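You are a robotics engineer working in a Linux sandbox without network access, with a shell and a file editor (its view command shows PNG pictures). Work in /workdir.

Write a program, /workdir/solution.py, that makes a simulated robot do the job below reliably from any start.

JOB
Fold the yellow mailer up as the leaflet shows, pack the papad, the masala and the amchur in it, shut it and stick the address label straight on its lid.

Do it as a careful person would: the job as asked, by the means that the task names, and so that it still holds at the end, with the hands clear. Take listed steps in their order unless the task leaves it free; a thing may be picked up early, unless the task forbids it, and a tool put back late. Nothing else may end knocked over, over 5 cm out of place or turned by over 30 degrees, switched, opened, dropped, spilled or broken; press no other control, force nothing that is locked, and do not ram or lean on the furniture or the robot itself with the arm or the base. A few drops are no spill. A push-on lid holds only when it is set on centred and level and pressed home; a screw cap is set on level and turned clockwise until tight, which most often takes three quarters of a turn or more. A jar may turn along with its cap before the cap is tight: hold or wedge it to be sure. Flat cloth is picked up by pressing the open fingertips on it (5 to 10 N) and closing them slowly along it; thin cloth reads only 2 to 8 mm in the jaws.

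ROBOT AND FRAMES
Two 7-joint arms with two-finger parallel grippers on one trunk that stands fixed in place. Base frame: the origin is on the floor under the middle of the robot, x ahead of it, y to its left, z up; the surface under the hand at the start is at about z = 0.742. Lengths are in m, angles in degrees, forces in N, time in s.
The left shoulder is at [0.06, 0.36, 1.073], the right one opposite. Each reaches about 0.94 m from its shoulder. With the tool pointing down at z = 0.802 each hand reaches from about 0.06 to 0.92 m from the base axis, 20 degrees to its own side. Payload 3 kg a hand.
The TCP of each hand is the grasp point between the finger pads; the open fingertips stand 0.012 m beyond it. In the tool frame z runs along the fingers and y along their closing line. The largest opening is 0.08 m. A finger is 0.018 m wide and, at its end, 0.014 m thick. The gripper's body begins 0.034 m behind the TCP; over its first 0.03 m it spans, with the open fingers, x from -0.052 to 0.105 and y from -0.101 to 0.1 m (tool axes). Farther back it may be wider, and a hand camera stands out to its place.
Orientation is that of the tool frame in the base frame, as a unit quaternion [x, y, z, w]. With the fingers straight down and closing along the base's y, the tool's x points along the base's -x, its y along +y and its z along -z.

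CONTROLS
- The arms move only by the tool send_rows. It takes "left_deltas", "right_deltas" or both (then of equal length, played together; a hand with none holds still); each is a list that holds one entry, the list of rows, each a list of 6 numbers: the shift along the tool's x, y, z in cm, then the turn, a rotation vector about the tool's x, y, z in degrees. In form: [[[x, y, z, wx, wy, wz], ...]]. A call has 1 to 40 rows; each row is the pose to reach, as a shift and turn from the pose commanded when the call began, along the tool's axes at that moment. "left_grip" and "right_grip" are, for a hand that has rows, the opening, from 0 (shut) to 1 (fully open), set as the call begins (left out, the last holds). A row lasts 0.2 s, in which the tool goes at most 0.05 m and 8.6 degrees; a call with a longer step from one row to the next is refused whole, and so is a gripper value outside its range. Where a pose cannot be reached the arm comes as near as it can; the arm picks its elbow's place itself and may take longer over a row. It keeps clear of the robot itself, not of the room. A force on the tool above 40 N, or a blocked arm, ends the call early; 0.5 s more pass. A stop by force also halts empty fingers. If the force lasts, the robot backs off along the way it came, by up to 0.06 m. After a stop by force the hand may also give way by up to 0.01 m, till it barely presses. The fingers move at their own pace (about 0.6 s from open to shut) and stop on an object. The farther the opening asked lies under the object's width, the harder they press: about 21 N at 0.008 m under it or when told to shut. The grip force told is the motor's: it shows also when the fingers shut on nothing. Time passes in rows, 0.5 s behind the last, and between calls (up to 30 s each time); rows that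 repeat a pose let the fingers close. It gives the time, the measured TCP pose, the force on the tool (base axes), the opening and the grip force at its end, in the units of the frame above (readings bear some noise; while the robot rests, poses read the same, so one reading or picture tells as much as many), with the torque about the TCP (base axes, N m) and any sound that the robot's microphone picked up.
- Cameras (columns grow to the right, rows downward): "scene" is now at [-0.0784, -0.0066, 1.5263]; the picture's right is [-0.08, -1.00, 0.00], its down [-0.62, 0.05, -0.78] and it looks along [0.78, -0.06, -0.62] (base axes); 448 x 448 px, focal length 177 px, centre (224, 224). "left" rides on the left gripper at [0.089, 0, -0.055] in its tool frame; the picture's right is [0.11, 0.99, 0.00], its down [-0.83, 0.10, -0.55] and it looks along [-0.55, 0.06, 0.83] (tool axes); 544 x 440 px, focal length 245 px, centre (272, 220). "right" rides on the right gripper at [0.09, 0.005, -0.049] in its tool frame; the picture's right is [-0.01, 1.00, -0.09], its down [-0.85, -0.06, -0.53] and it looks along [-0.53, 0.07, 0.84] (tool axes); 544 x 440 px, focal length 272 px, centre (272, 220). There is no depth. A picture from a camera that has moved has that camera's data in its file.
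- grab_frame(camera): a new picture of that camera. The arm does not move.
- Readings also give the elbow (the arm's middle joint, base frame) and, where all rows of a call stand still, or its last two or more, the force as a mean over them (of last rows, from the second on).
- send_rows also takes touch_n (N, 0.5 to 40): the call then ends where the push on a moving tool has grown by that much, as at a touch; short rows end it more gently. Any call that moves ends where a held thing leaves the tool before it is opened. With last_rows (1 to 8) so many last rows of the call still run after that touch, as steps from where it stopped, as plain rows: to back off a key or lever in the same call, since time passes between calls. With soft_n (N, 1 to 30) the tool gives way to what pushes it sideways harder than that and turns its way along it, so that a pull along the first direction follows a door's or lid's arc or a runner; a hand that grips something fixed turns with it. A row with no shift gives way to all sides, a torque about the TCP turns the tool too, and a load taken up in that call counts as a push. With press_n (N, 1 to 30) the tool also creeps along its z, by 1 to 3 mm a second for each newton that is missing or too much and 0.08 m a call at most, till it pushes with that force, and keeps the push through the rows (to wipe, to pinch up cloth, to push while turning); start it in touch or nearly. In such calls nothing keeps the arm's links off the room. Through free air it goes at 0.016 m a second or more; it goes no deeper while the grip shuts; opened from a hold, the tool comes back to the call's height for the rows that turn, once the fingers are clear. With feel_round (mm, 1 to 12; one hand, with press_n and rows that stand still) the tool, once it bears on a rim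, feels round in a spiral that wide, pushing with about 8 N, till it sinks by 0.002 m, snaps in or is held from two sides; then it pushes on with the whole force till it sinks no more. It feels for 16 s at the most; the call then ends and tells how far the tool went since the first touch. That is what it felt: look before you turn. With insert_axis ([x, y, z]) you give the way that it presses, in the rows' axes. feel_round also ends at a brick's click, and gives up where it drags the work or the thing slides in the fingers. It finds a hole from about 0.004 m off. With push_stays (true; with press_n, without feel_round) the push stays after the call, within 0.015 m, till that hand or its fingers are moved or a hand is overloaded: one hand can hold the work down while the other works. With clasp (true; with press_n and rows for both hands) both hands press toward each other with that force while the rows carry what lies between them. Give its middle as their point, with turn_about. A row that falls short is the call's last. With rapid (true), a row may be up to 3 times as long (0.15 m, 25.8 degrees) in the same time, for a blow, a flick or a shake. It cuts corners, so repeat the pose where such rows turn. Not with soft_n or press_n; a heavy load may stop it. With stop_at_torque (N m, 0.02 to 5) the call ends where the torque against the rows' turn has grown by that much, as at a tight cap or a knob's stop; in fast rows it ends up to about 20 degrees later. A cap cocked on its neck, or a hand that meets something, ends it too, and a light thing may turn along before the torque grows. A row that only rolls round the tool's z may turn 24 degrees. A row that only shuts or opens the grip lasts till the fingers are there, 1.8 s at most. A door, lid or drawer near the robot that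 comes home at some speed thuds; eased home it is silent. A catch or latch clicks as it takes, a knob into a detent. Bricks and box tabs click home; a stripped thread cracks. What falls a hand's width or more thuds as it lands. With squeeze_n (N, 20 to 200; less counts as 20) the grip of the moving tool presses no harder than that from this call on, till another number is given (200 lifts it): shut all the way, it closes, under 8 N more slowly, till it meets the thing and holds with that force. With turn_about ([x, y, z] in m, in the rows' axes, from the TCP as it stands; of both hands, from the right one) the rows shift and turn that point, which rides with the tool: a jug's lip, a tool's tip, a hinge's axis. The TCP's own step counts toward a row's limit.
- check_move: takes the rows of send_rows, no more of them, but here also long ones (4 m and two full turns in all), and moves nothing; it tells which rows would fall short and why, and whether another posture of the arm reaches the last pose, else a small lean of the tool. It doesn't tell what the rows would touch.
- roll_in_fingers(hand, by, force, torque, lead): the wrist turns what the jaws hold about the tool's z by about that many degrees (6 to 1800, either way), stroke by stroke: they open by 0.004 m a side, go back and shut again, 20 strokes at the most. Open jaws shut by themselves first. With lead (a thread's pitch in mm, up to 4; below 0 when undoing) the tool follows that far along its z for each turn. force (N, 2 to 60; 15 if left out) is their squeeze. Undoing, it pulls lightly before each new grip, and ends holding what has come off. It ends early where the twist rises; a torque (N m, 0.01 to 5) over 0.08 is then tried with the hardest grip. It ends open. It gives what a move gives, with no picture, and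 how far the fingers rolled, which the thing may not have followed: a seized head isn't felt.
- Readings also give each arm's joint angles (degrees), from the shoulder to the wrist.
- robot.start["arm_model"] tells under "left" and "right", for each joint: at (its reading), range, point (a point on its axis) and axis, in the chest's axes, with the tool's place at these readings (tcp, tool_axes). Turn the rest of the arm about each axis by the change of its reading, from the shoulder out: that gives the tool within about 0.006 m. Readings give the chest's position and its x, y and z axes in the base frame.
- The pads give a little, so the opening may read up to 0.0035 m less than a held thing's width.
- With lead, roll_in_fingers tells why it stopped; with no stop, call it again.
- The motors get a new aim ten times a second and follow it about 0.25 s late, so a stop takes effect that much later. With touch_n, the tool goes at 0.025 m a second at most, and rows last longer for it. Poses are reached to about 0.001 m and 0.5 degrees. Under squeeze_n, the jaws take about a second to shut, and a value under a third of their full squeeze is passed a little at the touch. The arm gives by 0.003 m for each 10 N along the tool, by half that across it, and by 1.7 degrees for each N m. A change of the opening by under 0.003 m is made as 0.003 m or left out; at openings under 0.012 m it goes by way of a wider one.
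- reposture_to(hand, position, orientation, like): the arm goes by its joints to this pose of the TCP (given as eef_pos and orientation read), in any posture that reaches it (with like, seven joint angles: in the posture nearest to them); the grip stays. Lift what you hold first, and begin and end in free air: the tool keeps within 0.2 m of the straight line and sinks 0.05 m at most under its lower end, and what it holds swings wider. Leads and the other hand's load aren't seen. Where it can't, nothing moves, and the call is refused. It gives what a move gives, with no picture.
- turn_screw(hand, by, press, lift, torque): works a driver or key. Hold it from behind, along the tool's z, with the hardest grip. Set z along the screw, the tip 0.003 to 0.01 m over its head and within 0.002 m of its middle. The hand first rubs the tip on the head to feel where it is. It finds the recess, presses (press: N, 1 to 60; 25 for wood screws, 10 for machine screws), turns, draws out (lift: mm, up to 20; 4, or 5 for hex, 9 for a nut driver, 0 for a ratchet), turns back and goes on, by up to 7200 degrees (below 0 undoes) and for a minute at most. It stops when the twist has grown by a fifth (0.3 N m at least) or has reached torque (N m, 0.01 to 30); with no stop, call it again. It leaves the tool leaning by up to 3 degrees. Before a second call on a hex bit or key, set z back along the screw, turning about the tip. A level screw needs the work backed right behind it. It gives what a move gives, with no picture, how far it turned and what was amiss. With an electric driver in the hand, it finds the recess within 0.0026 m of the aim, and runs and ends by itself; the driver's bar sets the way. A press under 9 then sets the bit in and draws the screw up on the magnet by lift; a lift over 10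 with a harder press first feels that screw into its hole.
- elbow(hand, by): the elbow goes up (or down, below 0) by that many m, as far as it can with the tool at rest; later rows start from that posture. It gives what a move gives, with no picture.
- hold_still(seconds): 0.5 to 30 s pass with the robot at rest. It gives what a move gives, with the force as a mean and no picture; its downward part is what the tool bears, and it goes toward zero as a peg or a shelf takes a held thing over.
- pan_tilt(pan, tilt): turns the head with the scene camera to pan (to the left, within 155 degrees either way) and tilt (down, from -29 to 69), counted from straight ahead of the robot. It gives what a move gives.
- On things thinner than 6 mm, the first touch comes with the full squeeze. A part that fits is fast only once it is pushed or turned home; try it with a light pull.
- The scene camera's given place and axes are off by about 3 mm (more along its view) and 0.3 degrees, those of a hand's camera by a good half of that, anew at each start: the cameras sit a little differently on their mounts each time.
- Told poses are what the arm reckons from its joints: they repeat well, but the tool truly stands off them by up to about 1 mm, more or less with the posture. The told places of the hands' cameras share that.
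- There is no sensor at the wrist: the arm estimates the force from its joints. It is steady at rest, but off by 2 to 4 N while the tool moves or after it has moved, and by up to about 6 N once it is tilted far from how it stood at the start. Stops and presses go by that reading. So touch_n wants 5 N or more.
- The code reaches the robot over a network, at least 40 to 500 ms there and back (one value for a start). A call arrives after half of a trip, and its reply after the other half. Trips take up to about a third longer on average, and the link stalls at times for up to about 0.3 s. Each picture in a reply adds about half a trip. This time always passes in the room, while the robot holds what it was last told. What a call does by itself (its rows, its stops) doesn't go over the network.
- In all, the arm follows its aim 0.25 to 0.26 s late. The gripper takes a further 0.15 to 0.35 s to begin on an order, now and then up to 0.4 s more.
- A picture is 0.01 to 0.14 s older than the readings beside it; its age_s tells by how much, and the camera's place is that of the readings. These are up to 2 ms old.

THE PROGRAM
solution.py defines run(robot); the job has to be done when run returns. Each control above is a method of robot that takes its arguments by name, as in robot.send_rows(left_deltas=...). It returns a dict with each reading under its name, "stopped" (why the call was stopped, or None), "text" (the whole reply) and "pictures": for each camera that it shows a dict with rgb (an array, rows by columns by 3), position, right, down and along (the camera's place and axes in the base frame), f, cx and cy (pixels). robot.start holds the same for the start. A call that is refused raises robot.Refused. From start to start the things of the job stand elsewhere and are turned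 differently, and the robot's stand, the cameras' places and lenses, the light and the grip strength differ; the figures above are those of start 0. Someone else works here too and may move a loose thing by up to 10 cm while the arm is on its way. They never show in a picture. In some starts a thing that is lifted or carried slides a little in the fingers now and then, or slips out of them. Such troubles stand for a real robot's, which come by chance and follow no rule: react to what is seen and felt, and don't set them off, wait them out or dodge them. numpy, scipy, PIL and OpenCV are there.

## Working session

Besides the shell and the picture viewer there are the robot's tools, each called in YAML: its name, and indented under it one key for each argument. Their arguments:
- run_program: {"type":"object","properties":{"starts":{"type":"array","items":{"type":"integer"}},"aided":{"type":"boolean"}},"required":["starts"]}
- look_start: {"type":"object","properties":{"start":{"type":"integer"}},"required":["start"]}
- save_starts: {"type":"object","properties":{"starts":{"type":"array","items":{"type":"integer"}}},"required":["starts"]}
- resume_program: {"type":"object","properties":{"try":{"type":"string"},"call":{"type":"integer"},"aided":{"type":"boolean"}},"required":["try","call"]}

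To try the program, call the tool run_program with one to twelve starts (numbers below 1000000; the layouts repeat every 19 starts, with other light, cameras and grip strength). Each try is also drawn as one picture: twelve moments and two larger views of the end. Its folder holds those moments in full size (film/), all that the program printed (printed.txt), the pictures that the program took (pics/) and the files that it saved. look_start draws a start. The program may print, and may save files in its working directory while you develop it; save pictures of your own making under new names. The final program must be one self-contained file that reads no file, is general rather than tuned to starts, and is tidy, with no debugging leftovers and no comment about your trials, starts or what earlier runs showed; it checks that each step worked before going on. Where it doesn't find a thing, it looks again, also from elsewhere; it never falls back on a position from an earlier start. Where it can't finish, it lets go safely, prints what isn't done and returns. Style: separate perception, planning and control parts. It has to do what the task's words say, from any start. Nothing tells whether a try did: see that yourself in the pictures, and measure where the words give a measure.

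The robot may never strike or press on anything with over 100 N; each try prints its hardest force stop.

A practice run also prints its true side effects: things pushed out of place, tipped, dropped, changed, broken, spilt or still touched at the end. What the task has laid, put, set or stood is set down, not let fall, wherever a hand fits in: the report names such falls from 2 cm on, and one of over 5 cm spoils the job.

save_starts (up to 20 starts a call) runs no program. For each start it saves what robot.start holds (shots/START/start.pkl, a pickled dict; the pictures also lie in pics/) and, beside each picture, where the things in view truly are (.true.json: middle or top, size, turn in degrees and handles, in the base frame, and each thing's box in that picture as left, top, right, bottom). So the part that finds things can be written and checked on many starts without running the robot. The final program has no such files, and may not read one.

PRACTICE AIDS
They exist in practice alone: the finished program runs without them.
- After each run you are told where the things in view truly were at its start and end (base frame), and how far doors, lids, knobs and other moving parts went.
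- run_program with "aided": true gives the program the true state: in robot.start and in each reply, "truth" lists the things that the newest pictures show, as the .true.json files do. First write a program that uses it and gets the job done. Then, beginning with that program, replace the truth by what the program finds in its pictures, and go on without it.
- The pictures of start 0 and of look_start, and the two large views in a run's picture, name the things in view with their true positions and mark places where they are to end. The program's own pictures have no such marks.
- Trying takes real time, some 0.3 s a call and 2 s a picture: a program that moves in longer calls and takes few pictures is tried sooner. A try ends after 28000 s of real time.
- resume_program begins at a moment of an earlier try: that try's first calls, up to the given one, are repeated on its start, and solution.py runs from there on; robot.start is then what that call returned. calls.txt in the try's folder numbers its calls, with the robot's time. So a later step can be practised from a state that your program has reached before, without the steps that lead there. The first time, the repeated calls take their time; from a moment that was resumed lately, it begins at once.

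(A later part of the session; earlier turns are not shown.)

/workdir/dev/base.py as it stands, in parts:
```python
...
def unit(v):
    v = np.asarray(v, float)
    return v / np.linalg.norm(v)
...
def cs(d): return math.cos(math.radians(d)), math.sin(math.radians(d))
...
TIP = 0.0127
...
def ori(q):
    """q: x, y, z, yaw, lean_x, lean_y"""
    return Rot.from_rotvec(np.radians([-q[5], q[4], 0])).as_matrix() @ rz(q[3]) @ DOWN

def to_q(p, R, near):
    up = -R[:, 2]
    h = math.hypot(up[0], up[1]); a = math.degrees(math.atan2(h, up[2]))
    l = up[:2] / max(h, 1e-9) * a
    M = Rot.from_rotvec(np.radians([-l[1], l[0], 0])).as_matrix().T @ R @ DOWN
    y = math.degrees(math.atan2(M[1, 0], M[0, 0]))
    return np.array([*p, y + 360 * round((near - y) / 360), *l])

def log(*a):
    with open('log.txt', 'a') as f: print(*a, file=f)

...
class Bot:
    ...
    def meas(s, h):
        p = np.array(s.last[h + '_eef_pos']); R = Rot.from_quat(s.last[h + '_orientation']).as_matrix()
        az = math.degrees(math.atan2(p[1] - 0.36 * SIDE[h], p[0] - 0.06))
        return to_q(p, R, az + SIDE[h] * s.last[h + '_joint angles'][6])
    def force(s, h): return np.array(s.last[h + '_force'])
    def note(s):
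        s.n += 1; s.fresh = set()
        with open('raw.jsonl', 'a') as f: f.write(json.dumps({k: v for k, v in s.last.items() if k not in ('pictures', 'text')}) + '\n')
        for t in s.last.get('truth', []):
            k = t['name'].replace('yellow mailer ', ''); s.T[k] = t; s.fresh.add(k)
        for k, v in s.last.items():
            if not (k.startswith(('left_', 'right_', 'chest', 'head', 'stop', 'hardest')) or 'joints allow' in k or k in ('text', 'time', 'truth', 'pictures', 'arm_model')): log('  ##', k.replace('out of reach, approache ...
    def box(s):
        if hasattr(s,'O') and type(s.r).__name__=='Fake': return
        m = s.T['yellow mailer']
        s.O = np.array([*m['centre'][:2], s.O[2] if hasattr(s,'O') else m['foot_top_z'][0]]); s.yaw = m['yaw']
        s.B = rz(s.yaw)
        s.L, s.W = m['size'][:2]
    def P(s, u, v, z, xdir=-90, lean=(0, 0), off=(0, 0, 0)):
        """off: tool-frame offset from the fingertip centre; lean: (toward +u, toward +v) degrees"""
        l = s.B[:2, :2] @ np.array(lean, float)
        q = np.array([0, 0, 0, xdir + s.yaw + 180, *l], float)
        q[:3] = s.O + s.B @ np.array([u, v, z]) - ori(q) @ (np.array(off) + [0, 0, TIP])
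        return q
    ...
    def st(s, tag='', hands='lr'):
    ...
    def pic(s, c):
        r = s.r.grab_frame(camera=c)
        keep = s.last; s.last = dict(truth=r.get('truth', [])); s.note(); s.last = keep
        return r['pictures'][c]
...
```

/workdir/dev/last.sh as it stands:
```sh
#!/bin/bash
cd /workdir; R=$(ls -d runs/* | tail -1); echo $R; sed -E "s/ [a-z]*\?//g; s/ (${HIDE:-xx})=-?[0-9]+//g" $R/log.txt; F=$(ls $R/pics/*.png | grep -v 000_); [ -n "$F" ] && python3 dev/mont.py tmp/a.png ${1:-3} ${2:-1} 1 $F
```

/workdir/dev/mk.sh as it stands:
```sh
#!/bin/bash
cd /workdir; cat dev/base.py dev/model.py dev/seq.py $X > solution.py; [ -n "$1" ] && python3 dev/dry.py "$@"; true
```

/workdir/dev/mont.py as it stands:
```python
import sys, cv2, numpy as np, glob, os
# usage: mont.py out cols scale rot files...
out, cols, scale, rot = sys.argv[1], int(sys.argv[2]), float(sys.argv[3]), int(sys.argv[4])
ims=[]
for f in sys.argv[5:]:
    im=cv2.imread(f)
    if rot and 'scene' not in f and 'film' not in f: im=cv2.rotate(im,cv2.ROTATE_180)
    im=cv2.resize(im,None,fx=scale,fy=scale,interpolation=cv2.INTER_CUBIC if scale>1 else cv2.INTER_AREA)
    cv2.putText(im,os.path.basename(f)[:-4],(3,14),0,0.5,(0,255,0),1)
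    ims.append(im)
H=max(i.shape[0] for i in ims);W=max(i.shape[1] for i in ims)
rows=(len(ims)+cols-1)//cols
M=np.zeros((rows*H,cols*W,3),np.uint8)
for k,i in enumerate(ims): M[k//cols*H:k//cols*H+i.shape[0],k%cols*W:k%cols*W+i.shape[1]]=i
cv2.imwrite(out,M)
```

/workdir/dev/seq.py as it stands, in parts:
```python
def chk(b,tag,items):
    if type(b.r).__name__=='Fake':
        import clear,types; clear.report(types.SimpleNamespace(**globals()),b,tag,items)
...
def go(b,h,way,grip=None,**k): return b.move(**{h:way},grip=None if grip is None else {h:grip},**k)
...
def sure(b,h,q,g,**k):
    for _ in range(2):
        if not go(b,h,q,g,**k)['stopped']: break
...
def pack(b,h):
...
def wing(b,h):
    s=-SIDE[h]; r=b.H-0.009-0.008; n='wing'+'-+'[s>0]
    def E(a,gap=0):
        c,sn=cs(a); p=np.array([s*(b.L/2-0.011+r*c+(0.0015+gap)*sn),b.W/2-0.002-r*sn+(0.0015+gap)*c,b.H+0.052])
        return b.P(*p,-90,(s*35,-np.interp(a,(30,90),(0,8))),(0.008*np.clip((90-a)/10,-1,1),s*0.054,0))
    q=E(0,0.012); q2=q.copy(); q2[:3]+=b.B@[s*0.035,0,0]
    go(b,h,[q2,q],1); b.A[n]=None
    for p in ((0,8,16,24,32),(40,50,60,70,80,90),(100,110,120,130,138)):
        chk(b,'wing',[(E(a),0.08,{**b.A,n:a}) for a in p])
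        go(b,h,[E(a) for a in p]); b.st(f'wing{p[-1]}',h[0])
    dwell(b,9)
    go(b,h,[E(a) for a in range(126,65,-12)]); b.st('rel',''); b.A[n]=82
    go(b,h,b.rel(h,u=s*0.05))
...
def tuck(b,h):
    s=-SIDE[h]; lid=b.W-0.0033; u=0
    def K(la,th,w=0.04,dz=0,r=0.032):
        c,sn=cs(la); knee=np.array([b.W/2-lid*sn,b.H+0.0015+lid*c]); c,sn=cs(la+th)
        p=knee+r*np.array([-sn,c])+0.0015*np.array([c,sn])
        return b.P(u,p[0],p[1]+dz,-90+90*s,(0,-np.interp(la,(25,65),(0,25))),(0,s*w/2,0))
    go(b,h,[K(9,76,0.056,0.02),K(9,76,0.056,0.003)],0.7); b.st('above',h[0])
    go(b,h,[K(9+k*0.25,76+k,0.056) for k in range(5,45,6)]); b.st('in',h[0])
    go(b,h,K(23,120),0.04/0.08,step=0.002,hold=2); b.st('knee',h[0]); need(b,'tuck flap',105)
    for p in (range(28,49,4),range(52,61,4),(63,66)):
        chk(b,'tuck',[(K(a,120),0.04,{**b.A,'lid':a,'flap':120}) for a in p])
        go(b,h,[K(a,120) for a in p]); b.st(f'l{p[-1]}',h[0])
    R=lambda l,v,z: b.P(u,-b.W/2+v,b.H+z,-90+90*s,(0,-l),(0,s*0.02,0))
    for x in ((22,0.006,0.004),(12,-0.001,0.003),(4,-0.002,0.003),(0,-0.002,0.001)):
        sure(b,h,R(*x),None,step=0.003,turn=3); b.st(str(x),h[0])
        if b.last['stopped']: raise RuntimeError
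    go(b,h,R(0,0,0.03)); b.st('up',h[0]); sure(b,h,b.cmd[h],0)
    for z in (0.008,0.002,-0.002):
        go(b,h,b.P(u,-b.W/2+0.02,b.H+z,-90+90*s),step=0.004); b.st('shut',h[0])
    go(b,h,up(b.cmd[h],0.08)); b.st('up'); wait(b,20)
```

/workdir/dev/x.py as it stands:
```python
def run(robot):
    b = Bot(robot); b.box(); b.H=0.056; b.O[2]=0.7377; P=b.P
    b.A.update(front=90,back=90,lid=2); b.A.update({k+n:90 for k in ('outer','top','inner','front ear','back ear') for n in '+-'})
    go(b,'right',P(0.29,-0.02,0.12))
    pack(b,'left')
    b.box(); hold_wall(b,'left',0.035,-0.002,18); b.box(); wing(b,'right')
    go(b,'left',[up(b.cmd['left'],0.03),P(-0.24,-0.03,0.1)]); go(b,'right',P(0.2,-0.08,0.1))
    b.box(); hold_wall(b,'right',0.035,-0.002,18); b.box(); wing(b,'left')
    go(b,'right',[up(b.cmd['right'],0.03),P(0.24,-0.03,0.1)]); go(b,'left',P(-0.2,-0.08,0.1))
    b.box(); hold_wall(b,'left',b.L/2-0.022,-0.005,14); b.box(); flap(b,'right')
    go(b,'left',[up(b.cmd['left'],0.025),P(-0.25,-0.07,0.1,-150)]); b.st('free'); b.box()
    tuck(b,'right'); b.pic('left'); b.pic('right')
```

```bash
cd /workdir && HIDE='[lr][fb]e|[lr][ito]|f|b' dev/last.sh 2 1 | grep -v 'bear\| up \|down\|wing\|taken'
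```

```text
runs/055_start3
[3] grip l:-417.7,-48.2,7.9 F0.7,-0.6,1.3 w38 M0,0,1 y0 t0 | l=2
papad in hand [-8.  0. 12.] 21.0
   papad True [30.  2. 11.] 90.0 0
[12] grip l:-444.6,136.0,8.9 F0.6,-1.2,1.8 w36 M0,0,1 y0 t0 | l=2
masala in hand [-8.  1. 12.] 19.6
[17] pushed l:10.3,-6.4,24.9 F-0.7,-0.6,-0.2 w36 M6,0,1 y0 t0 | l=2
   papad True [41.  1. 11.] 90.0 0
   masala True [ 3.  1. 24.] 90.0 0
   papad True [43.  2. 11.] 91.0 0
   masala True [-35.   1.  11.] 91.0 0
[23] grip l:-348.2,100.9,10.2 F-0.4,0.8,1.6 w40 M0,0,1 y-1 t0 |
amchur in hand [-8.  1. 14.] 19.7
[28] pushed l:-9.5,-6.8,30.1 F1.1,-0.4,-0.3 w40 M0,0,1 y0 t0 | l=2
   papad True [43.  2. 11.] 91.0 0
   masala True [-48.   1.  11.] 89.0 0
   amchur True [-10.   2.  28.] -91.0 8
   papad True [43.  2. 11.] 91.0 0
   masala True [-48.   1.  11.] 89.0 0
   amchur True [-2.  2. 11.] -90.0 0
[47] rel M0,0,1 y0 t0 | rlw=82
[63] rel M0,0,1 y0 t0 | llw=82 rlw=82
[76] on r:24.9,51.8,208.2 F0.8,0.3,3.8 w0 M0,0,1 y0 t0 | llw=82 l=3 rlw=82
[77] (15, 4, -0.004) r:25.5,13.9,202.0 F1.1,0.8,3.0 w0 M0,0,1 y0 t0 | llw=82 l=15 rlw=82 tf=3
[78] (5, 50, -0.004) r:25.5,5.4,194.0 F4.9,-3.7,18.8 w0 M0,0,1 y0 t0 | llw=82 l=18 rlw=82 tf=14
[79] (12, 78, -0.002) r:25.7,-16.6,159.2 F0.2,0.5,4.2 w0 M0,0,1 y0 t0 | llw=82 l=15 rlw=82 tf=72
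[80] (28, 133, 0) r:25.5,-22.0,114.4 F2.7,-1.5,5.7 w0 M0,0,1 y0 t0 | llw=82 l=21 rlw=82 tf=126
[81] dw r:25.5,-21.4,113.6 F2.9,-1.6,5.6 w0 M0,0,1 y0 t0 | llw=82 l=21 rlw=82 tf=126
[82] (18, 60, 0.015) r:25.5,-25.9,182.6 F0.7,0.5,1.2 w0 M0,0,1 y0 t0 | llw=82 l=10 rlw=82 tf=74
[83] free l:-250.2,-69.9,99.8 F1.2,0.1,1.2 w80 r:25.3,-25.6,182.2 F0.5,-0.9,2.9 w0 M0,0,1 y0 t0 | llw=82 l=10 rlw=82 tf=74
[84] above r:-0.3,33.6,165.7 F0.4,-2.0,2.7 w56 M0,0,1 y0 t0 | llw=82 l=10 rlw=82 tf=74
[85] in r:0.6,24.1,133.3 F0.7,-0.3,6.1 w56 M0,0,1 y0 t0 | llw=82 l=19 rlw=82 tf=115
[86] knee r:0.7,13.0,128.2 F1.9,-0.8,3.8 w40 M0,0,1 y0 t0 | llw=82 l=16 rlw=82 tf=116
[87] l48 r:-0.1,-6.8,109.8 F3.6,7.4,20.0 w41 M-0,-2,1 y0 t0 | llw=83 l=31 rlw=83 tf=121
STOP in row 3 (right hand): the held thing left the tool; the commanded pose is now the measured one
[88] l60 r:-1.4,-18.9,86.4 F1.9,-1.1,4.5 w39 M-1,-10,1 y0 t0 | llw=88 l=49 rlw=88 tf=132
[89] l66 r:-1.2,-20.8,78.5 F1.9,-3.0,7.5 w39 M-1,-10,1 y0 t0 | llw=88 l=56 rlw=88 tf=133
[90] (22, 0.006, 0.004) r:-0.8,-27.5,69.3 F1.1,-0.2,6.5 w39 M-1,-11,1 y0 t0 | llw=88 l=68 rlw=88 tf=129
[91] (12, -0.001, 0.003) r:-1.1,-31.9,68.9 F2.1,1.8,13.4 w43 M-1,-11,1 y0 t0 | llw=88 l=71 rlw=88 tf=121
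[92] (4, -0.002, 0.003) r:-1.0,-32.0,71.8 F5.6,-3.8,25.0 w45 M-1,-11,1 y0 t0 | llw=88 l=72 rlw=88 tf=116
[93] (0, -0.002, 0.001) r:-1.0,-30.7,71.6 F7.8,-2.3,29.7 w46 M-1,-11,3 y0 t2 | llw=88 l=75 rlw=88 tf=114
[96] shut r:-1.0,-28.7,75.7 F3.5,-0.5,24.2 w30 M-1,-8,10 y0 t10 | llw=89 l=84 rlw=89 tf=118
[97] shut r:-0.9,-29.8,71.5 F7.7,-5.0,30.5 w31 M-1,-8,6 y0 t6 | llw=89 l=88 rlw=89 tf=114
STOP in row 1 (right hand): the force on the tool passed its limit at 40 N (the readings are from after the stop); the commanded pose is now the me
[98] shut r:-1.3,-28.9,74.0 F0.9,-0.3,3.5 w39 M-1,2,1 y-1 t0 | llw=88 l=76 rlw=88 tf=99
[100] wait20 M-1,3,1 y-1 t0 | llw=88 l=76 rlw=88 tf=100
```

```bash
cd /workdir && python3 - <<'EOF'
s=open('dev/seq.py').read()
s=s.replace("(100,110,120,130,138)):\n        chk(b,'wing'","(100,110,120,130,138),(143,147),(151,155)):\n        chk(b,'wing'")
s=s.replace("""    go(b,h,R(0,0,0.03)); b.st('up',h[0]); sure(b,h,b.cmd[h],0)
""","""    sure(b,h,R(0,-0.004,0.06),None); b.st('up',h[0]); sure(b,h,b.cmd[h],0)
""")
open('dev/seq.py','w').write(s)
x=open('dev/x.py').read()
x=x.replace("    pack(b,'left')\n","    go(b,'left',P(-0.2,-0.05,0.12))\n")
open('dev/x.py','w').write(x)
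EOF
X=dev/x.py dev/mk.sh 3 runs/051_start3 36 | grep -v '^flap\|^tuck'
```

```text
wing 5 f+/wing+ -1@0
wing 6 f+/wing+ -1@0
wing 5 f+/wing+ -1@4
wing 2 f+/wing+ -1@1
wing 2 f+/wing+ -1@1; body/wing+ 7@1
wing 5 f-/wing- -1@0
wing 6 f-/wing- -1@0
wing 5 f-/wing- -1@4
wing 2 f-/wing- -1@1
wing 2 f-/wing- -1@1; body/wing- 7@1
call 35 flap+12: 101 ('pilot', 'body') row 22/23 r/f+/flap 4@22;
time 162 calls 58
```

resume_program:
  try: "runs/051_start3"
  call: 144
  aided: true

```text
start 3: the program ran to its end; ended at 564 s after 73 calls; force stops 0; side effects: none; picture: runs/056_start3/film.png
truly, at the start (base frame, m): yellow mailer middle [0.543, 0.049, 0.739], turned -89.0 degrees; papad middle [0.458, 0.416, 0.747], turned 4.0 degrees; yellow mailer inside top [0.547, 0.049, 0.74], turned -89.0 degrees; masala middle [0.639, 0.458, 0.747], turned 0.0 degrees; amchur middle [0.612, 0.359, 0.747], turned 178.0 degrees; address label middle [0.703, -0.347, 0.813], turned -51.0 degrees; yellow mailer right inner wall middle [0.546, -0.129, 0.739], turned to -0.0 degrees (shut 90.0, open 0.0); yellow mailer right wall top middle [0.546, -0.098, 0.739], turned to -0.0 degrees (shut 90.0, open 0.0); yellow mailer right outer wall middle [0.545, -0.067, 0.739], turned to -0.0 degrees (shut 90.0, open 0.0); yellow mailer right back ear middle [0.624, -0.058, 0.739], turned to 0.0 degrees (shut 90.0, open 0.0); yellow mailer right front ear middle [0.466, -0.06, 0.739], turned to -0.0 degrees (shut 90.0, open 0.0); yellow mailer right lid wing middle [0.705, -0.046, 0.739], turned to 0.0 degrees (shut 90.0, open 0.0); yellow mailer back wall middle [0.624, 0.05, 0.739], turned to -0.0 degrees (shut 90.0, open 0.0); yellow mailer front wall middle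 [0.463, 0.048, 0.739], turned to 0.0 degrees (shut 90.0, open 0.0); yellow mailer lid middle [0.703, 0.052, 0.739], turned to -0.0 degrees (shut 90.0, open 0.0); label feeder middle [0.738, -0.319, 0.775], turned -51.0 degrees
truly, at the end (base frame, m): yellow mailer middle [0.544, 0.002, 0.739], turned -86.0 degrees; papad middle [0.458, 0.416, 0.747], turned 4.0 degrees; masala middle [0.639, 0.458, 0.747], turned 0.0 degrees; amchur middle [0.612, 0.359, 0.747], turned 178.0 degrees; address label middle [0.703, -0.347, 0.813], turned -51.0 degrees; yellow mailer lid middle [0.544, 0.002, 0.792], turned to 91.3 degrees (shut 90.0, open 0.0); yellow mailer front wall middle [0.491, -0.001, 0.766], turned to 89.3 degrees (shut 90.0, open 0.0); yellow mailer tuck flap middle [0.494, -0.001, 0.766], turned to 88.2 degrees (shut 90.0, open 0.0); yellow mailer right wall top middle [0.549, -0.083, 0.794], turned to 93.5 degrees (shut 90.0, open 0.0); yellow mailer left wall top middle [0.538, 0.087, 0.795], turned to 83.5 degrees (shut 90.0, open 0.0); yellow mailer right lid wing middle [0.55, -0.075, 0.772], turned to 90.6 degrees (shut 90.0, open 0.0); yellow mailer right front ear middle [0.519, -0.085, 0.766], turned to 89.4 degrees (shut 90.0, open 0.0); yellow mailer back wall middle [0.596, 0.006, 0.767], turned to 91.2 degrees (shut 90.0, open 0.0); yellow mailer left inner wall middle [0.538, 0.084, 0.768], turned to 95.7 degrees (shut 90.0, open 0.0); yellow mailer right inner wall middle [0.549, -0.079, 0.767], turned to 85.7 degrees (shut 90.0, open 0.0); yellow mailer right outer wall middle [0.55, -0.086, 0.767], turned to 89.5 degrees (shut 90.0, open 0.0)
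truly, parts that move: yellow mailer right inner wall turns from 90 (shut) to 0 (open) degrees: -0 at the start, -0 to 85.7 on the way, 85.7 at the end; yellow mailer right wall top turns from 90 (shut) to 0 (open) degrees: -0 at the start, -0 to 93.6 on the way, 93.5 at the end; yellow mailer right outer wall turns from 90 (shut) to 0 (open) degrees: -0 at the start, -0 to 89.5 on the way, 89.5 at the end; yellow mailer right back ear turns from 90 (shut) to 0 (open) degrees: 0 at the start, 0 to 0 on the way, 0 at the end; yellow mailer right front ear turns from 90 (shut) to 0 (open) degrees: -0 at the start, -0 to 89.5 on the way, 89.4 at the end; yellow mailer right lid wing turns from 90 (shut) to 0 (open) degrees: 0 at the start, 0 to 152.7 on the way, 90.6 at the end; yellow mailer back wall turns from 90 (shut) to 0 (open) degrees: -0 at the start, -0 to 91.4 on the way, 91.2 at the end; yellow mailer front wall turns from 90 (shut) to 0 (open) degrees: 0 at the start, 0 to 91.4 on the way, 89.3 at the end
```

```bash
cd /workdir && HIDE='[lr][fb]e|[lr][ito]|f|b' dev/last.sh 2 1 | grep -v 'bear\|down\|wing32\|wing90\|taken'
```

```text
runs/056_start3
[13] wing138 r:94.3,17.9,76.1 F3.7,-3.2,2.3 w80 M0,1,1 y0 t0 | rlw=139
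[14] wing147 r:90.2,22.6,75.9 F2.0,-1.3,3.1 w80 M0,1,1 y0 t0 | rlw=146
[15] wing155 r:87.3,28.0,76.3 F3.2,-3.2,2.7 w80 M0,1,1 y0 t0 | rlw=153
[17] rel M0,1,1 y0 t0 | rlw=91
[31] wing138 l:-93.3,17.7,76.3 F-1.8,1.9,0.8 w80 M1,-0,1 y-1 t0 | llw=139 rlw=91
[32] wing147 l:-89.1,23.5,76.5 F-1.6,0.8,2.3 w80 M1,-0,1 y-1 t0 | llw=147 rlw=91
[33] wing155 l:-86.5,27.2,76.4 F-1.7,2.3,0.1 w80 M1,-0,1 y-1 t0 | llw=152 rlw=91
[35] rel M1,-0,1 y-1 t0 | llw=90 rlw=91
[47] on r:25.3,51.4,208.4 F1.2,-0.6,3.4 w0 M0,0,1 y0 t0 | llw=90 rlw=91
[48] (15, 4, -0.004) r:25.6,13.9,203.2 F1.4,-0.6,6.4 w0 M0,0,1 y0 t0 | llw=90 l=13 rlw=91 tf=3
[49] (5, 50, -0.004) r:25.7,5.3,189.5 F1.3,-2.8,8.7 w0 M0,0,1 y0 t0 | llw=90 l=7 rlw=91 tf=47
[50] (12, 78, -0.002) r:25.7,-16.9,159.4 F1.2,-0.7,6.1 w0 M0,0,1 y0 t0 | llw=90 l=11 rlw=91 tf=78
[51] (28, 133, 0) r:25.4,-21.3,114.6 F-0.8,0.3,4.3 w0 M0,0,1 y0 t0 | llw=90 l=22 rlw=91 tf=127
[52] dw r:25.6,-21.5,113.9 F-1.1,0.5,3.3 w0 M0,0,1 y0 t0 | llw=90 l=21 rlw=91 tf=127
[53] (18, 60, 0.015) r:25.3,-25.2,182.5 F2.0,-1.9,0.8 w0 M0,1,1 y0 t0 | llw=90 l=9 rlw=91 tf=75
[54] free l:-249.8,-70.3,100.0 F-0.1,-0.2,0.1 w80 r:25.5,-25.0,182.1 F1.7,0.1,2.3 w0 M0,0,1 y0 t0 | llw=90 l=9 rlw=91 tf=75
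[55] above r:0.2,33.7,166.2 F0.0,0.4,3.6 w56 M0,0,1 y0 t0 | llw=90 l=9 rlw=91 tf=75
[56] in r:0.5,24.1,132.9 F2.5,-1.9,5.8 w56 M0,1,1 y0 t0 | llw=90 l=18 rlw=91 tf=115
[57] knee r:0.3,13.0,128.0 F1.5,-0.7,4.6 w39 M0,3,1 y0 t0 | llw=90 l=17 rlw=91 tf=115
[58] l48 r:0.5,-12.2,102.0 F0.4,-0.6,6.5 w39 M0,2,1 y0 t0 | llw=90 l=43 rlw=91 tf=115
[59] l60 r:1.0,-19.0,85.1 F2.2,1.1,4.8 w39 M0,6,1 y0 t0 | llw=90 l=58 rlw=91 tf=111
[60] l66 r:-0.2,-20.3,77.1 F-0.4,-2.7,5.1 w39 M-0,9,1 y0 t0 | llw=90 l=65 rlw=91 tf=106
[61] (22, 0.006, 0.004) r:0.5,-28.4,68.1 F0.6,0.7,4.4 w39 M0,5,1 y0 t0 | llw=90 l=74 rlw=91 tf=102
[62] (12, -0.001, 0.003) r:-0.0,-33.9,63.7 F1.6,-1.9,4.7 w39 M0,2,1 y0 t0 | llw=90 l=80 rlw=91 tf=98
[63] (4, -0.002, 0.003) r:-0.0,-34.4,62.0 F1.3,-1.7,4.9 w39 M0,2,1 y0 t0 | llw=90 l=84 rlw=91 tf=95
[64] (0, -0.002, 0.001) r:-0.1,-35.2,57.6 F0.3,1.2,3.8 w39 M0,2,1 y0 t0 | llw=90 l=89 rlw=91 tf=91
[65] up r:0.3,-37.1,115.6 F0.4,2.6,0.2 w39 M0,2,1 y0 t0 | llw=90 l=89 rlw=91 tf=91
[67] shut r:0.0,-32.4,64.2 F0.9,-0.9,4.1 w0 M0,2,1 y0 t0 | llw=90 l=89 rlw=91 tf=91
[68] shut r:-0.1,-32.3,58.3 F0.0,0.3,2.0 w0 M0,2,1 y0 t0 | llw=90 l=89 rlw=91 tf=91
[69] shut r:-0.1,-32.4,54.7 F1.3,1.0,5.6 w0 M0,2,1 y0 t0 | llw=90 l=91 rlw=91 tf=88
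[70] up l:-249.4,-70.2,99.9 F-0.8,-1.2,0.9 w80 r:0.5,-32.9,134.3 F0.2,-0.5,1.6 w0 M0,2,1 y0 t0 | llw=90 l=91 rlw=91 tf=88
[71] wait20 M0,2,1 y0 t0 | llw=90 l=91 rlw=91 tf=88
```

```bash
cd /workdir && python3 - <<'EOF'
import cv2,glob,numpy as np
R=glob.glob('runs/004*')[0]
a=[cv2.rotate(cv2.imread(f'{R}/pics/{n}_right.png'),cv2.ROTATE_180) for n in ('031','034','016')]
c=[a[0][20:260,180:420],a[1][150:310,220:380],a[2][160:380,230:450]]
cv2.imwrite('tmp/a.png',np.hstack([cv2.resize(x,(420,420),interpolation=cv2.INTER_CUBIC) for x in c]))
EOF
grep -h 'front\|over' runs/03[0-6]*/log.txt | cut -c1-150 | head -8; grep -o '{"name": "\(address label\|label feeder\)[^}]*}' shots/3/pics/*.true.json
```

```text
[22] front l:-73.5,16.0,5.1 F-0.8,3.1,15.4 w80 r:59.7,-72.6,27.5 F0.2,0.7,1.3 w80 M1,6,1 y2 t0 | f=6
[38] over l:-94.3,-6.4,55.5 F0.8,4.5,1.9 w80 r:173.3,1.7,3.8 F2.3,-2.1,14.2 w68 M-0,-2,1 y1 t0 | b? f? lbe=-7 llw=12 rbe=-7
[22] front l:-74.5,15.8,5.1 F-0.9,1.9,15.0 w80 r:58.5,-73.2,30.6 F-2.8,-1.5,7.5 w80 M1,2,1 y1 t0 | f=139 lfe=-9 rfe=-9
[39] over l:-95.4,-6.9,55.4 F2.0,2.8,1.9 w80 r:173.5,1.0,3.8 F0.6,-2.9,14.3 w68 M-0,-2,2 y1 t0 | b? f? lbe=-7 llw=11 rbe=-7
[22] front l:-74.7,15.2,4.9 F-1.4,3.0,15.9 w80 r:58.5,-74.0,30.5 F-0.7,-3.6,6.8 w80 M1,2,1 y1 t0 | f=139 lfe=-8 rfe=-8
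[39] over l:-95.5,-6.5,55.6 F2.3,1.7,1.0 w80 r:173.3,0.2,3.7 F0.2,-3.0,12.7 w68 M0,-1,1 y0 t0 | b? f? lbe=-7 llw=11 rbe=-7
shots/3/pics/000_left.true.json:{"name": "address label", "centre": [0.703, -0.347, 0.813], "size": [0.05, 0.075, 0.0], "yaw": -51.0, "tilt": 0, "foot_top_z": [0.812, 0.813]}
shots/3/pics/000_left.true.json:{"name": "label feeder", "centre": [0.738, -0.319, 0.775], "size": [0.12, 0.118, 0.075], "yaw": -51.0, "tilt": 0, "foot_top_z": [0.737, 0.812], "box": [0, 276, 29, 322]}
shots/3/pics/000_right.true.json:{"name": "address label", "centre": [0.703, -0.347, 0.813], "size": [0.05, 0.075, 0.0], "yaw": -51.0, "tilt": 0, "foot_top_z": [0.812, 0.813], "box": [38, 281, 121, 330]}
shots/3/pics/000_right.true.json:{"name": "label feeder", "centre": [0.738, -0.319, 0.775], "size": [0.12, 0.118, 0.075], "yaw": -51.0, "tilt": 0, "foot_top_z": [0.737, 0.812], "box": [51, 241, 193, 351]}
shots/3/pics/000_scene.true.json:{"name": "address label", "centre": [0.703, -0.347, 0.813], "size": [0.05, 0.075, 0.0], "yaw": -51.0, "tilt": 0, "foot_top_z": [0.812, 0.813], "box": [304, 231, 323, 243]}
shots/3/pics/000_scene.true.json:{"name": "label feeder", "centre": [0.738, -0.319, 0.775], "size": [0.12, 0.118, 0.075], "yaw": -51.0, "tilt": 0, "foot_top_z": [0.737, 0.812], "box": [287, 222, 322, 252]}
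```

View /workdir/tmp/a.png

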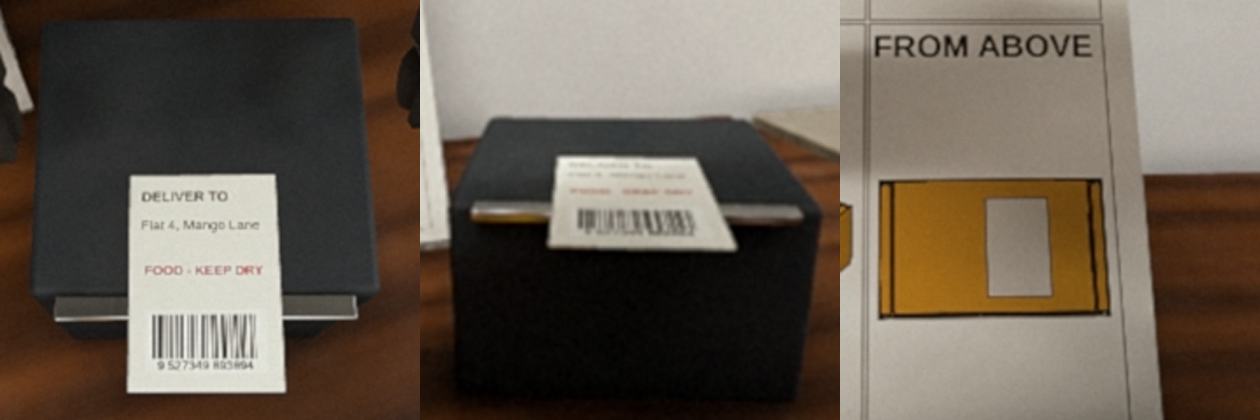

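```bash
cd /workdir && cat > tmp/t.py <<'EOF'
import sys,json,glob; sys.path.insert(0,'dev')
import numpy as np, kin
from base import *
rg=np.array(kin.AM['right']['range']); print(rg.round().T)
def follow(j,q0,q1):
    for t in np.linspace(0,1,25): q=q0+(q1-q0)*t; j,e=kin.ik('right',j,q[:3],ori(q),it=40)
    return j,e
def pose(p,hd,lean):
    q=np.array([0,0,0,hd+90,*(-lean*np.array(cs(hd)))]); q[:3]=p-ori(q)[:,2]*TIP; return q
j0=np.array([-2.8,-6.3,0.9,133.6,0.1,52.6,-2.1]); q0=np.array([0.55,-0.377,1.02,0,0,0])
for n in range(19):
    T={t['name']:t for f in glob.glob(f'shots/{n}/pics/*.true.json') for t in json.load(open(f))['things']}
    t=T['address label']; hd=t['yaw']+90; p=np.array(t['centre'])-0.025*np.array([*cs(hd),0])
    j,e=follow(j0,q0,pose(p,hd,56)); print(n,p[:2].round(2),hd,j.round(),round(e,3),kin.fk('right',j)[2][3].round(2))
for x,y,hd in ((0.52,-0.02,0),(0.52,-0.15,0),(0.6,-0.1,0),(0.52,-0.02,30)):
    j,e=follow(j0,q0,pose(np.array([x,y,0.81]),hd,56)); print(x,y,hd,j.round(),round(e,3),kin.fk('right',j)[2][3].round(2))
EOF
python3 tmp/t.py
```

```text
[[-164.  -99. -164.    6. -164.  -33. -209.]
 [ 164.   99.  164.  174.  164.  179.  119.]]
0 [ 0.67 -0.53] -29.0 [  -7.   31.   -8.  118. -156.   26.   80.] 0.0 [ 0.29 -0.4   1.3 ]
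1 [ 0.7  -0.35] -14.0 [   8.   32.   -7.  117. -152.   26.   77.] 0.0 [ 0.3  -0.34  1.3 ]
2 [ 0.63 -0.44] -27.0 [   1.   26.   -5.  130. -147.   33.   77.] 0.0 [ 0.27 -0.36  1.32]
3 [ 0.68 -0.36] 39.0 [  59.   72.  -69.  127.  142.   84. -209.] 0.0 [ 0.28 -0.13  1.14]
4 [ 0.5  -0.36] 20.0 [  88.   62.  -68.  161.  161.   73. -209.] 0.0 [ 0.15 -0.07  1.19]
5 [ 0.58 -0.51] 27.0 [  54.   81.  -74.  143.  147.  100. -209.] 0.0 [ 0.31 -0.15  1.1 ]
6 [ 0.68 -0.26] -3.0 [ 55.  57. -44. 133.   1. -33. -45.] 0.176 [ 0.28 -0.15  1.19]
7 [ 0.79 -0.42] 8.0 [ -35.   58.   31.  110.   -8.  -33. -118.] 0.0 [ 0.33 -0.5   1.18]
8 [ 0.64 -0.34] 46.0 [  66.   80.  -72.  134.  146.   97. -209.] 0.0 [ 0.26 -0.1   1.1 ]
9 [ 0.61 -0.63] -40.0 [ -15.   30.   -9.  122. -155.   28.   81.] 0.0 [ 0.28 -0.43  1.31]
10 [ 0.49 -0.51] -1.0 [  66.   62.  -67.  159.  162.   71. -209.] 0.0 [ 0.25 -0.12  1.19]
11 [ 0.6  -0.62] -11.0 [ -76.   57.   46.  137.   -3.  -33. -137.] 0.137 [ 0.19 -0.63  1.2 ]
12 [ 0.67 -0.3 ] -13.0 [  16.   30.   -8.  123. -146.   29.   76.] 0.0 [ 0.28 -0.31  1.31]
13 [ 0.61 -0.27] -21.0 [  12.   25.    2.  133. -131.   40.   69.] 0.0 [ 0.26 -0.31  1.32]
14 [ 0.73 -0.26] 42.0 [  60.   62.  -62.  117.  136.   69. -209.] 0.001 [ 0.27 -0.14  1.19]
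15 [ 0.49 -0.48] -53.0 [ -11.   13.    6.  152. -122.   48.   73.] 0.0 [ 0.21 -0.38  1.36]
16 [ 0.71 -0.32] -10.0 [ 52.  60. -48. 128.  -2. -33. -39.] 0.101 [ 0.3  -0.16  1.18]
17 [ 0.39 -0.57] -40.0 [ -36.    5.    6.  164. -164.   46.   87.] 0.064 [ 0.15 -0.42  1.38]
18 [ 0.39 -0.55] 11.0 [  47.  -64. -120.  171.   -9.  -23. -182.] 0.0 [-0.09 -0.63  1.17]
0.52 -0.02 0 [  24.   28.   20.  131. -122.   48.   61.] 0.0 [ 0.25 -0.25  1.32]
0.52 -0.15 0 [   9.   20.   20.  144. -141.   46.   71.] 0.0 [ 0.24 -0.3   1.34]
0.6 -0.1 0 [  29.   28.    1.  126. -135.   36.   68.] 0.0 [ 0.26 -0.25  1.31]
0.52 -0.02 30 [ 117.   72.  -65.  132.  164.   35. -186.] 0.025 [-0.02 -0.05  1.14]
```

```bash
cd /workdir && cat >> dev/seq.py <<'EOF'
def slant(p,hd,lean,roll=1,y=0):
    q=np.array([0,0,0,hd+90*roll,*(-lean*np.array(cs(hd)))]); q[:3]=p-ori(q)@[0,y*roll,TIP]; return q
def repost(b,h,q,like=None):
    k={} if like is None else dict(like=list(map(float,like)))
    b.last=b.r.reposture_to(hand=h,position=list(map(float,q[:3])),orientation=list(map(float,Rot.from_matrix(ori(q)).as_quat())),**k); b.note()
    b.cmd[h]=q.copy(); log('repost',b.last[h+'_joint angles'],(b.meas(h)-q).round(4),b.last['time'])
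def aim(b,h,eye,at):
    """pose that puts the hand camera at eye, looking at at"""
    a=unit(np.array(at)-eye); y=unit(np.cross([0,0,1],a)); d=np.cross(y,a)
    z=0.83*a+0.55*d; x=np.cross(y,z); R=np.column_stack([unit(x),y,unit(z)])
    return to_q(np.array(eye)-R@[0.089,0,-0.055],R,b.cmd[h][3])
EOF
cat > dev/x.py <<'EOF'
def run(robot):
    b = Bot(robot); b.box(); b.H=0.056; b.O[2]=0.7377; P=b.P; h='right'
    def lab(tag):
        t=b.T['address label']; log(f'[{b.n}]',tag,'address label' in b.fresh,t['centre'],t['yaw'],t['tilt'],t['foot_top_z'],'F',b.force(h),b.last[h+'_gripper_width'],b.last[h+'_finger_force'])
    t=b.T['address label']; hd=t['yaw']+90; d=np.array([*cs(hd),0]); p=np.array(t['centre'])-0.0255*d+[0,0,0.002]
    go(b,h,np.array([0.55,-0.33,1.0,b.cmd[h][3],0,0]))
    repost(b,h,slant(p-0.06*d+[0,0,0.12],hd,55),[-10,30,-10,125,130,50,-180])
    go(b,'left',aim(b,'left',[0.58,-0.17,0.95],p))
    go(b,h,[slant(p-0.035*d,hd,55),slant(p,hd,55)],0.35); b.pic('left'); b.pic('right'); lab('at')
    go(b,h,b.cmd[h],0,hold=2); b.pic('left'); lab('shut')
    go(b,h,slant(p+[0,0,0.02],hd,55),step=0.003); b.pic('left'); lab('up20')
    go(b,h,slant(p+[0,0,0.06],hd,55),step=0.005); b.pic('left'); b.pic('right'); lab('up60')
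EOF
X=dev/x.py dev/mk.sh
```

```text
(no output)
```

resume_program:
  try: "runs/056_start3"
  call: 215
  aided: true

```text
start 3: the program ran to its end; ended at 582 s after 13 calls; force stops 0; side effects: none; picture: runs/057_start3/film.png
truly, at the start (base frame, m): yellow mailer middle [0.543, 0.049, 0.739], turned -89.0 degrees; papad middle [0.458, 0.416, 0.747], turned 4.0 degrees; yellow mailer inside top [0.547, 0.049, 0.74], turned -89.0 degrees; masala middle [0.639, 0.458, 0.747], turned 0.0 degrees; amchur middle [0.612, 0.359, 0.747], turned 178.0 degrees; address label middle [0.703, -0.347, 0.813], turned -51.0 degrees; yellow mailer right inner wall middle [0.546, -0.129, 0.739], turned to -0.0 degrees (shut 90.0, open 0.0); yellow mailer right wall top middle [0.546, -0.098, 0.739], turned to -0.0 degrees (shut 90.0, open 0.0); yellow mailer right outer wall middle [0.545, -0.067, 0.739], turned to -0.0 degrees (shut 90.0, open 0.0); yellow mailer right back ear middle [0.624, -0.058, 0.739], turned to 0.0 degrees (shut 90.0, open 0.0); yellow mailer right front ear middle [0.466, -0.06, 0.739], turned to -0.0 degrees (shut 90.0, open 0.0); yellow mailer right lid wing middle [0.705, -0.046, 0.739], turned to 0.0 degrees (shut 90.0, open 0.0); yellow mailer back wall middle [0.624, 0.05, 0.739], turned to -0.0 degrees (shut 90.0, open 0.0); yellow mailer front wall middle [0.463, 0.048, 0.739], turned to 0.0 degrees (shut 90.0, open 0.0); yellow mailer lid middle [0.703, 0.052, 0.739], turned to -0.0 degrees (shut 90.0, open 0.0); label feeder middle [0.738, -0.319, 0.775], turned -51.0 degrees
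truly, at the end (base frame, m): papad middle [0.458, 0.416, 0.747], turned 4.0 degrees; masala middle [0.639, 0.458, 0.747], turned 0.0 degrees; amchur middle [0.612, 0.359, 0.747], turned 178.0 degrees; address label middle [0.703, -0.347, 0.813], turned -51.0 degrees; label feeder middle [0.738, -0.319, 0.775], turned -51.0 degrees; yellow mailer right outer wall middle [0.55, -0.086, 0.767], turned to 89.5 degrees (shut 90.0, open 0.0); yellow mailer lid middle [0.544, 0.002, 0.792], turned to 91.3 degrees (shut 90.0, open 0.0); yellow mailer front wall middle [0.491, -0.001, 0.766], turned to 89.3 degrees (shut 90.0, open 0.0)
truly, parts that move: yellow mailer right inner wall turns from 90 (shut) to 0 (open) degrees: -0 at the start, -0 to 85.7 on the way, 85.7 at the end; yellow mailer right wall top turns from 90 (shut) to 0 (open) degrees: -0 at the start, -0 to 93.6 on the way, 93.5 at the end; yellow mailer right outer wall turns from 90 (shut) to 0 (open) degrees: -0 at the start, -0 to 89.5 on the way, 89.5 at the end; yellow mailer right back ear turns from 90 (shut) to 0 (open) degrees: 0 at the start, 0 to 0 on the way, 0 at the end; yellow mailer right front ear turns from 90 (shut) to 0 (open) degrees: -0 at the start, -0 to 89.5 on the way, 89.4 at the end; yellow mailer right lid wing turns from 90 (shut) to 0 (open) degrees: 0 at the start, 0 to 152.7 on the way, 90.6 at the end; yellow mailer back wall turns from 90 (shut) to 0 (open) degrees: -0 at the start, -0 to 91.4 on the way, 91.2 at the end; yellow mailer front wall turns from 90 (shut) to 0 (open) degrees: 0 at the start, 0 to 91.4 on the way, 89.3 at the end
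```

```bash
cd /workdir && dev/last.sh 3 0.8
```

```text
runs/057_start3
repost [66.2, 60.4, -86.2, 137.2, 123.8, 87.9, -207.7] [ 0.0006 -0.0003  0.0002 -0.049  -0.1671  0.0473] 570.1
  ## right hand  row 4 (row 4: the arm would meet the other arm; short by 0.022 m and 0.0 degrees)
[6] at True [0.703, -0.347, 0.813] -51.0 0 [0.812, 0.813] F [-1.8  0.1  3.6] 0.0281 0.0
[8] shut True [0.703, -0.347, 0.813] -51.0 0 [0.812, 0.813] F [-1.8  0.2  3.5] 0.0 33.0
  ## right hand  row 1 (row 1: the arm would meet the other arm; short by 0.003 m and 0.0 degrees)
[10] up20 True [0.703, -0.347, 0.813] -51.0 0 [0.812, 0.813] F [-2.   0.   3.4] 0.0 33.2
  ## right hand  row 2 (row 2: the arm would meet the other arm; short by 0.005 m and 0.0 degrees)
[13] up60 True [0.703, -0.347, 0.813] -51.0 0 [0.812, 0.813] F [-3.6 -0.2  2.2] 0.0 33.2
```

View /workdir/tmp/a.png

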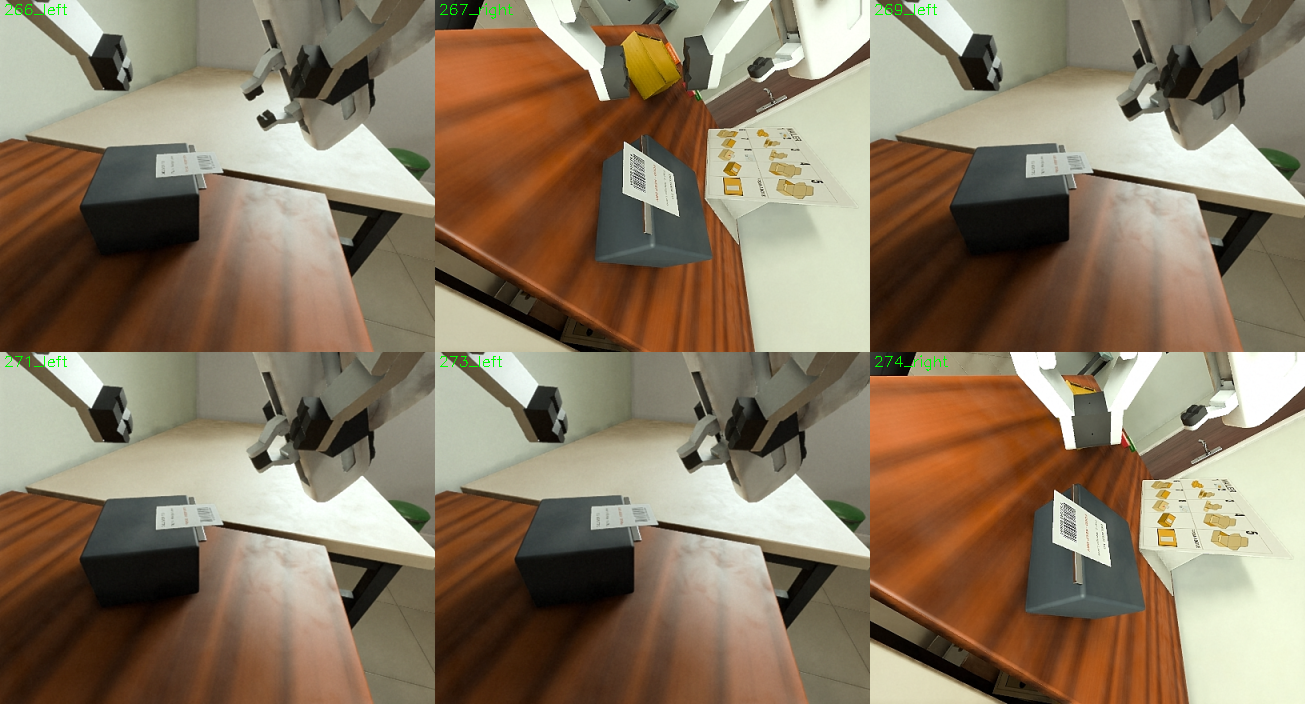

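```bash
cd /workdir && sed -i 's/hd,55)/hd,55,-1)/g; s/\[-10,30,-10,125,130,50,-180\]/[-25,35,0,125,130,60,-130]/; s/\[0.58,-0.17,0.95\]/[0.66,-0.14,0.93]/' dev/x.py && X=dev/x.py dev/mk.sh
```

```text
(no output)
```

resume_program:
  try: "runs/056_start3"
  call: 215
  aided: true

```text
start 3: the program ran to its end; ended at 585 s after 13 calls; force stops 0; side effects: parcel label is still touched; picture: runs/058_start3/film.png
truly, at the start (base frame, m): yellow mailer middle [0.543, 0.049, 0.739], turned -89.0 degrees; papad middle [0.458, 0.416, 0.747], turned 4.0 degrees; yellow mailer inside top [0.547, 0.049, 0.74], turned -89.0 degrees; masala middle [0.639, 0.458, 0.747], turned 0.0 degrees; amchur middle [0.612, 0.359, 0.747], turned 178.0 degrees; address label middle [0.703, -0.347, 0.813], turned -51.0 degrees; yellow mailer right inner wall middle [0.546, -0.129, 0.739], turned to -0.0 degrees (shut 90.0, open 0.0); yellow mailer right wall top middle [0.546, -0.098, 0.739], turned to -0.0 degrees (shut 90.0, open 0.0); yellow mailer right outer wall middle [0.545, -0.067, 0.739], turned to -0.0 degrees (shut 90.0, open 0.0); yellow mailer right back ear middle [0.624, -0.058, 0.739], turned to 0.0 degrees (shut 90.0, open 0.0); yellow mailer right front ear middle [0.466, -0.06, 0.739], turned to -0.0 degrees (shut 90.0, open 0.0); yellow mailer right lid wing middle [0.705, -0.046, 0.739], turned to 0.0 degrees (shut 90.0, open 0.0); yellow mailer back wall middle [0.624, 0.05, 0.739], turned to -0.0 degrees (shut 90.0, open 0.0); yellow mailer front wall middle [0.463, 0.048, 0.739], turned to 0.0 degrees (shut 90.0, open 0.0); yellow mailer lid middle [0.703, 0.052, 0.739], turned to -0.0 degrees (shut 90.0, open 0.0); label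 feeder middle [0.738, -0.319, 0.775], turned -51.0 degrees
truly, at the end (base frame, m): papad middle [0.458, 0.416, 0.747], turned 4.0 degrees; amchur middle [0.612, 0.359, 0.747], turned 178.0 degrees; address label middle [0.698, -0.351, 0.859], turned -51.0 degrees; label feeder middle [0.738, -0.319, 0.775], turned -51.0 degrees; yellow mailer lid middle [0.544, 0.002, 0.792], turned to 91.3 degrees (shut 90.0, open 0.0); yellow mailer front wall middle [0.491, -0.001, 0.766], turned to 89.3 degrees (shut 90.0, open 0.0)
truly, parts that move: yellow mailer right inner wall turns from 90 (shut) to 0 (open) degrees: -0 at the start, -0 to 85.7 on the way, 85.7 at the end; yellow mailer right wall top turns from 90 (shut) to 0 (open) degrees: -0 at the start, -0 to 93.5 on the way, 93.5 at the end; yellow mailer right outer wall turns from 90 (shut) to 0 (open) degrees: -0 at the start, -0 to 89.5 on the way, 89.5 at the end; yellow mailer right back ear turns from 90 (shut) to 0 (open) degrees: 0 at the start, 0 to 0 on the way, 0 at the end; yellow mailer right front ear turns from 90 (shut) to 0 (open) degrees: -0 at the start, -0 to 89.4 on the way, 89.4 at the end; yellow mailer right lid wing turns from 90 (shut) to 0 (open) degrees: 0 at the start, 0 to 90.6 on the way, 90.6 at the end; yellow mailer back wall turns from 90 (shut) to 0 (open) degrees: -0 at the start, -0 to 91.2 on the way, 91.2 at the end; yellow mailer front wall turns from 90 (shut) to 0 (open) degrees: 0 at the start, 0 to 89.3 on the way, 89.3 at the end
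```

```bash
cd /workdir && dev/last.sh 3 0.8
```

```text
runs/058_start3
repost [-31.9, 10.8, 21.7, 133.2, 95.7, 35.6, -44.0] [ 2.000e-04  1.000e-04  3.000e-04 -2.820e-01 -6.090e-02  2.045e-01] 569.1
[6] at True [0.703, -0.347, 0.813] -51.0 0 [0.812, 0.813] F [-3.4 -0.5  4.3] 0.0281 0.1
[8] shut True [0.7, -0.349, 0.828] -51.0 38 [0.812, 0.843] F [-2.6  0.4 13.4] 0.0003 42.8
[10] up20 True [0.701, -0.348, 0.828] -51.0 22 [0.812, 0.843] F [-3.2 -0.3  2. ] 0.0003 43.1
[13] up60 True [0.698, -0.351, 0.859] -51.0 39 [0.836, 0.883] F [-1.  -2.9  3.8] 0.0003 43.1
```

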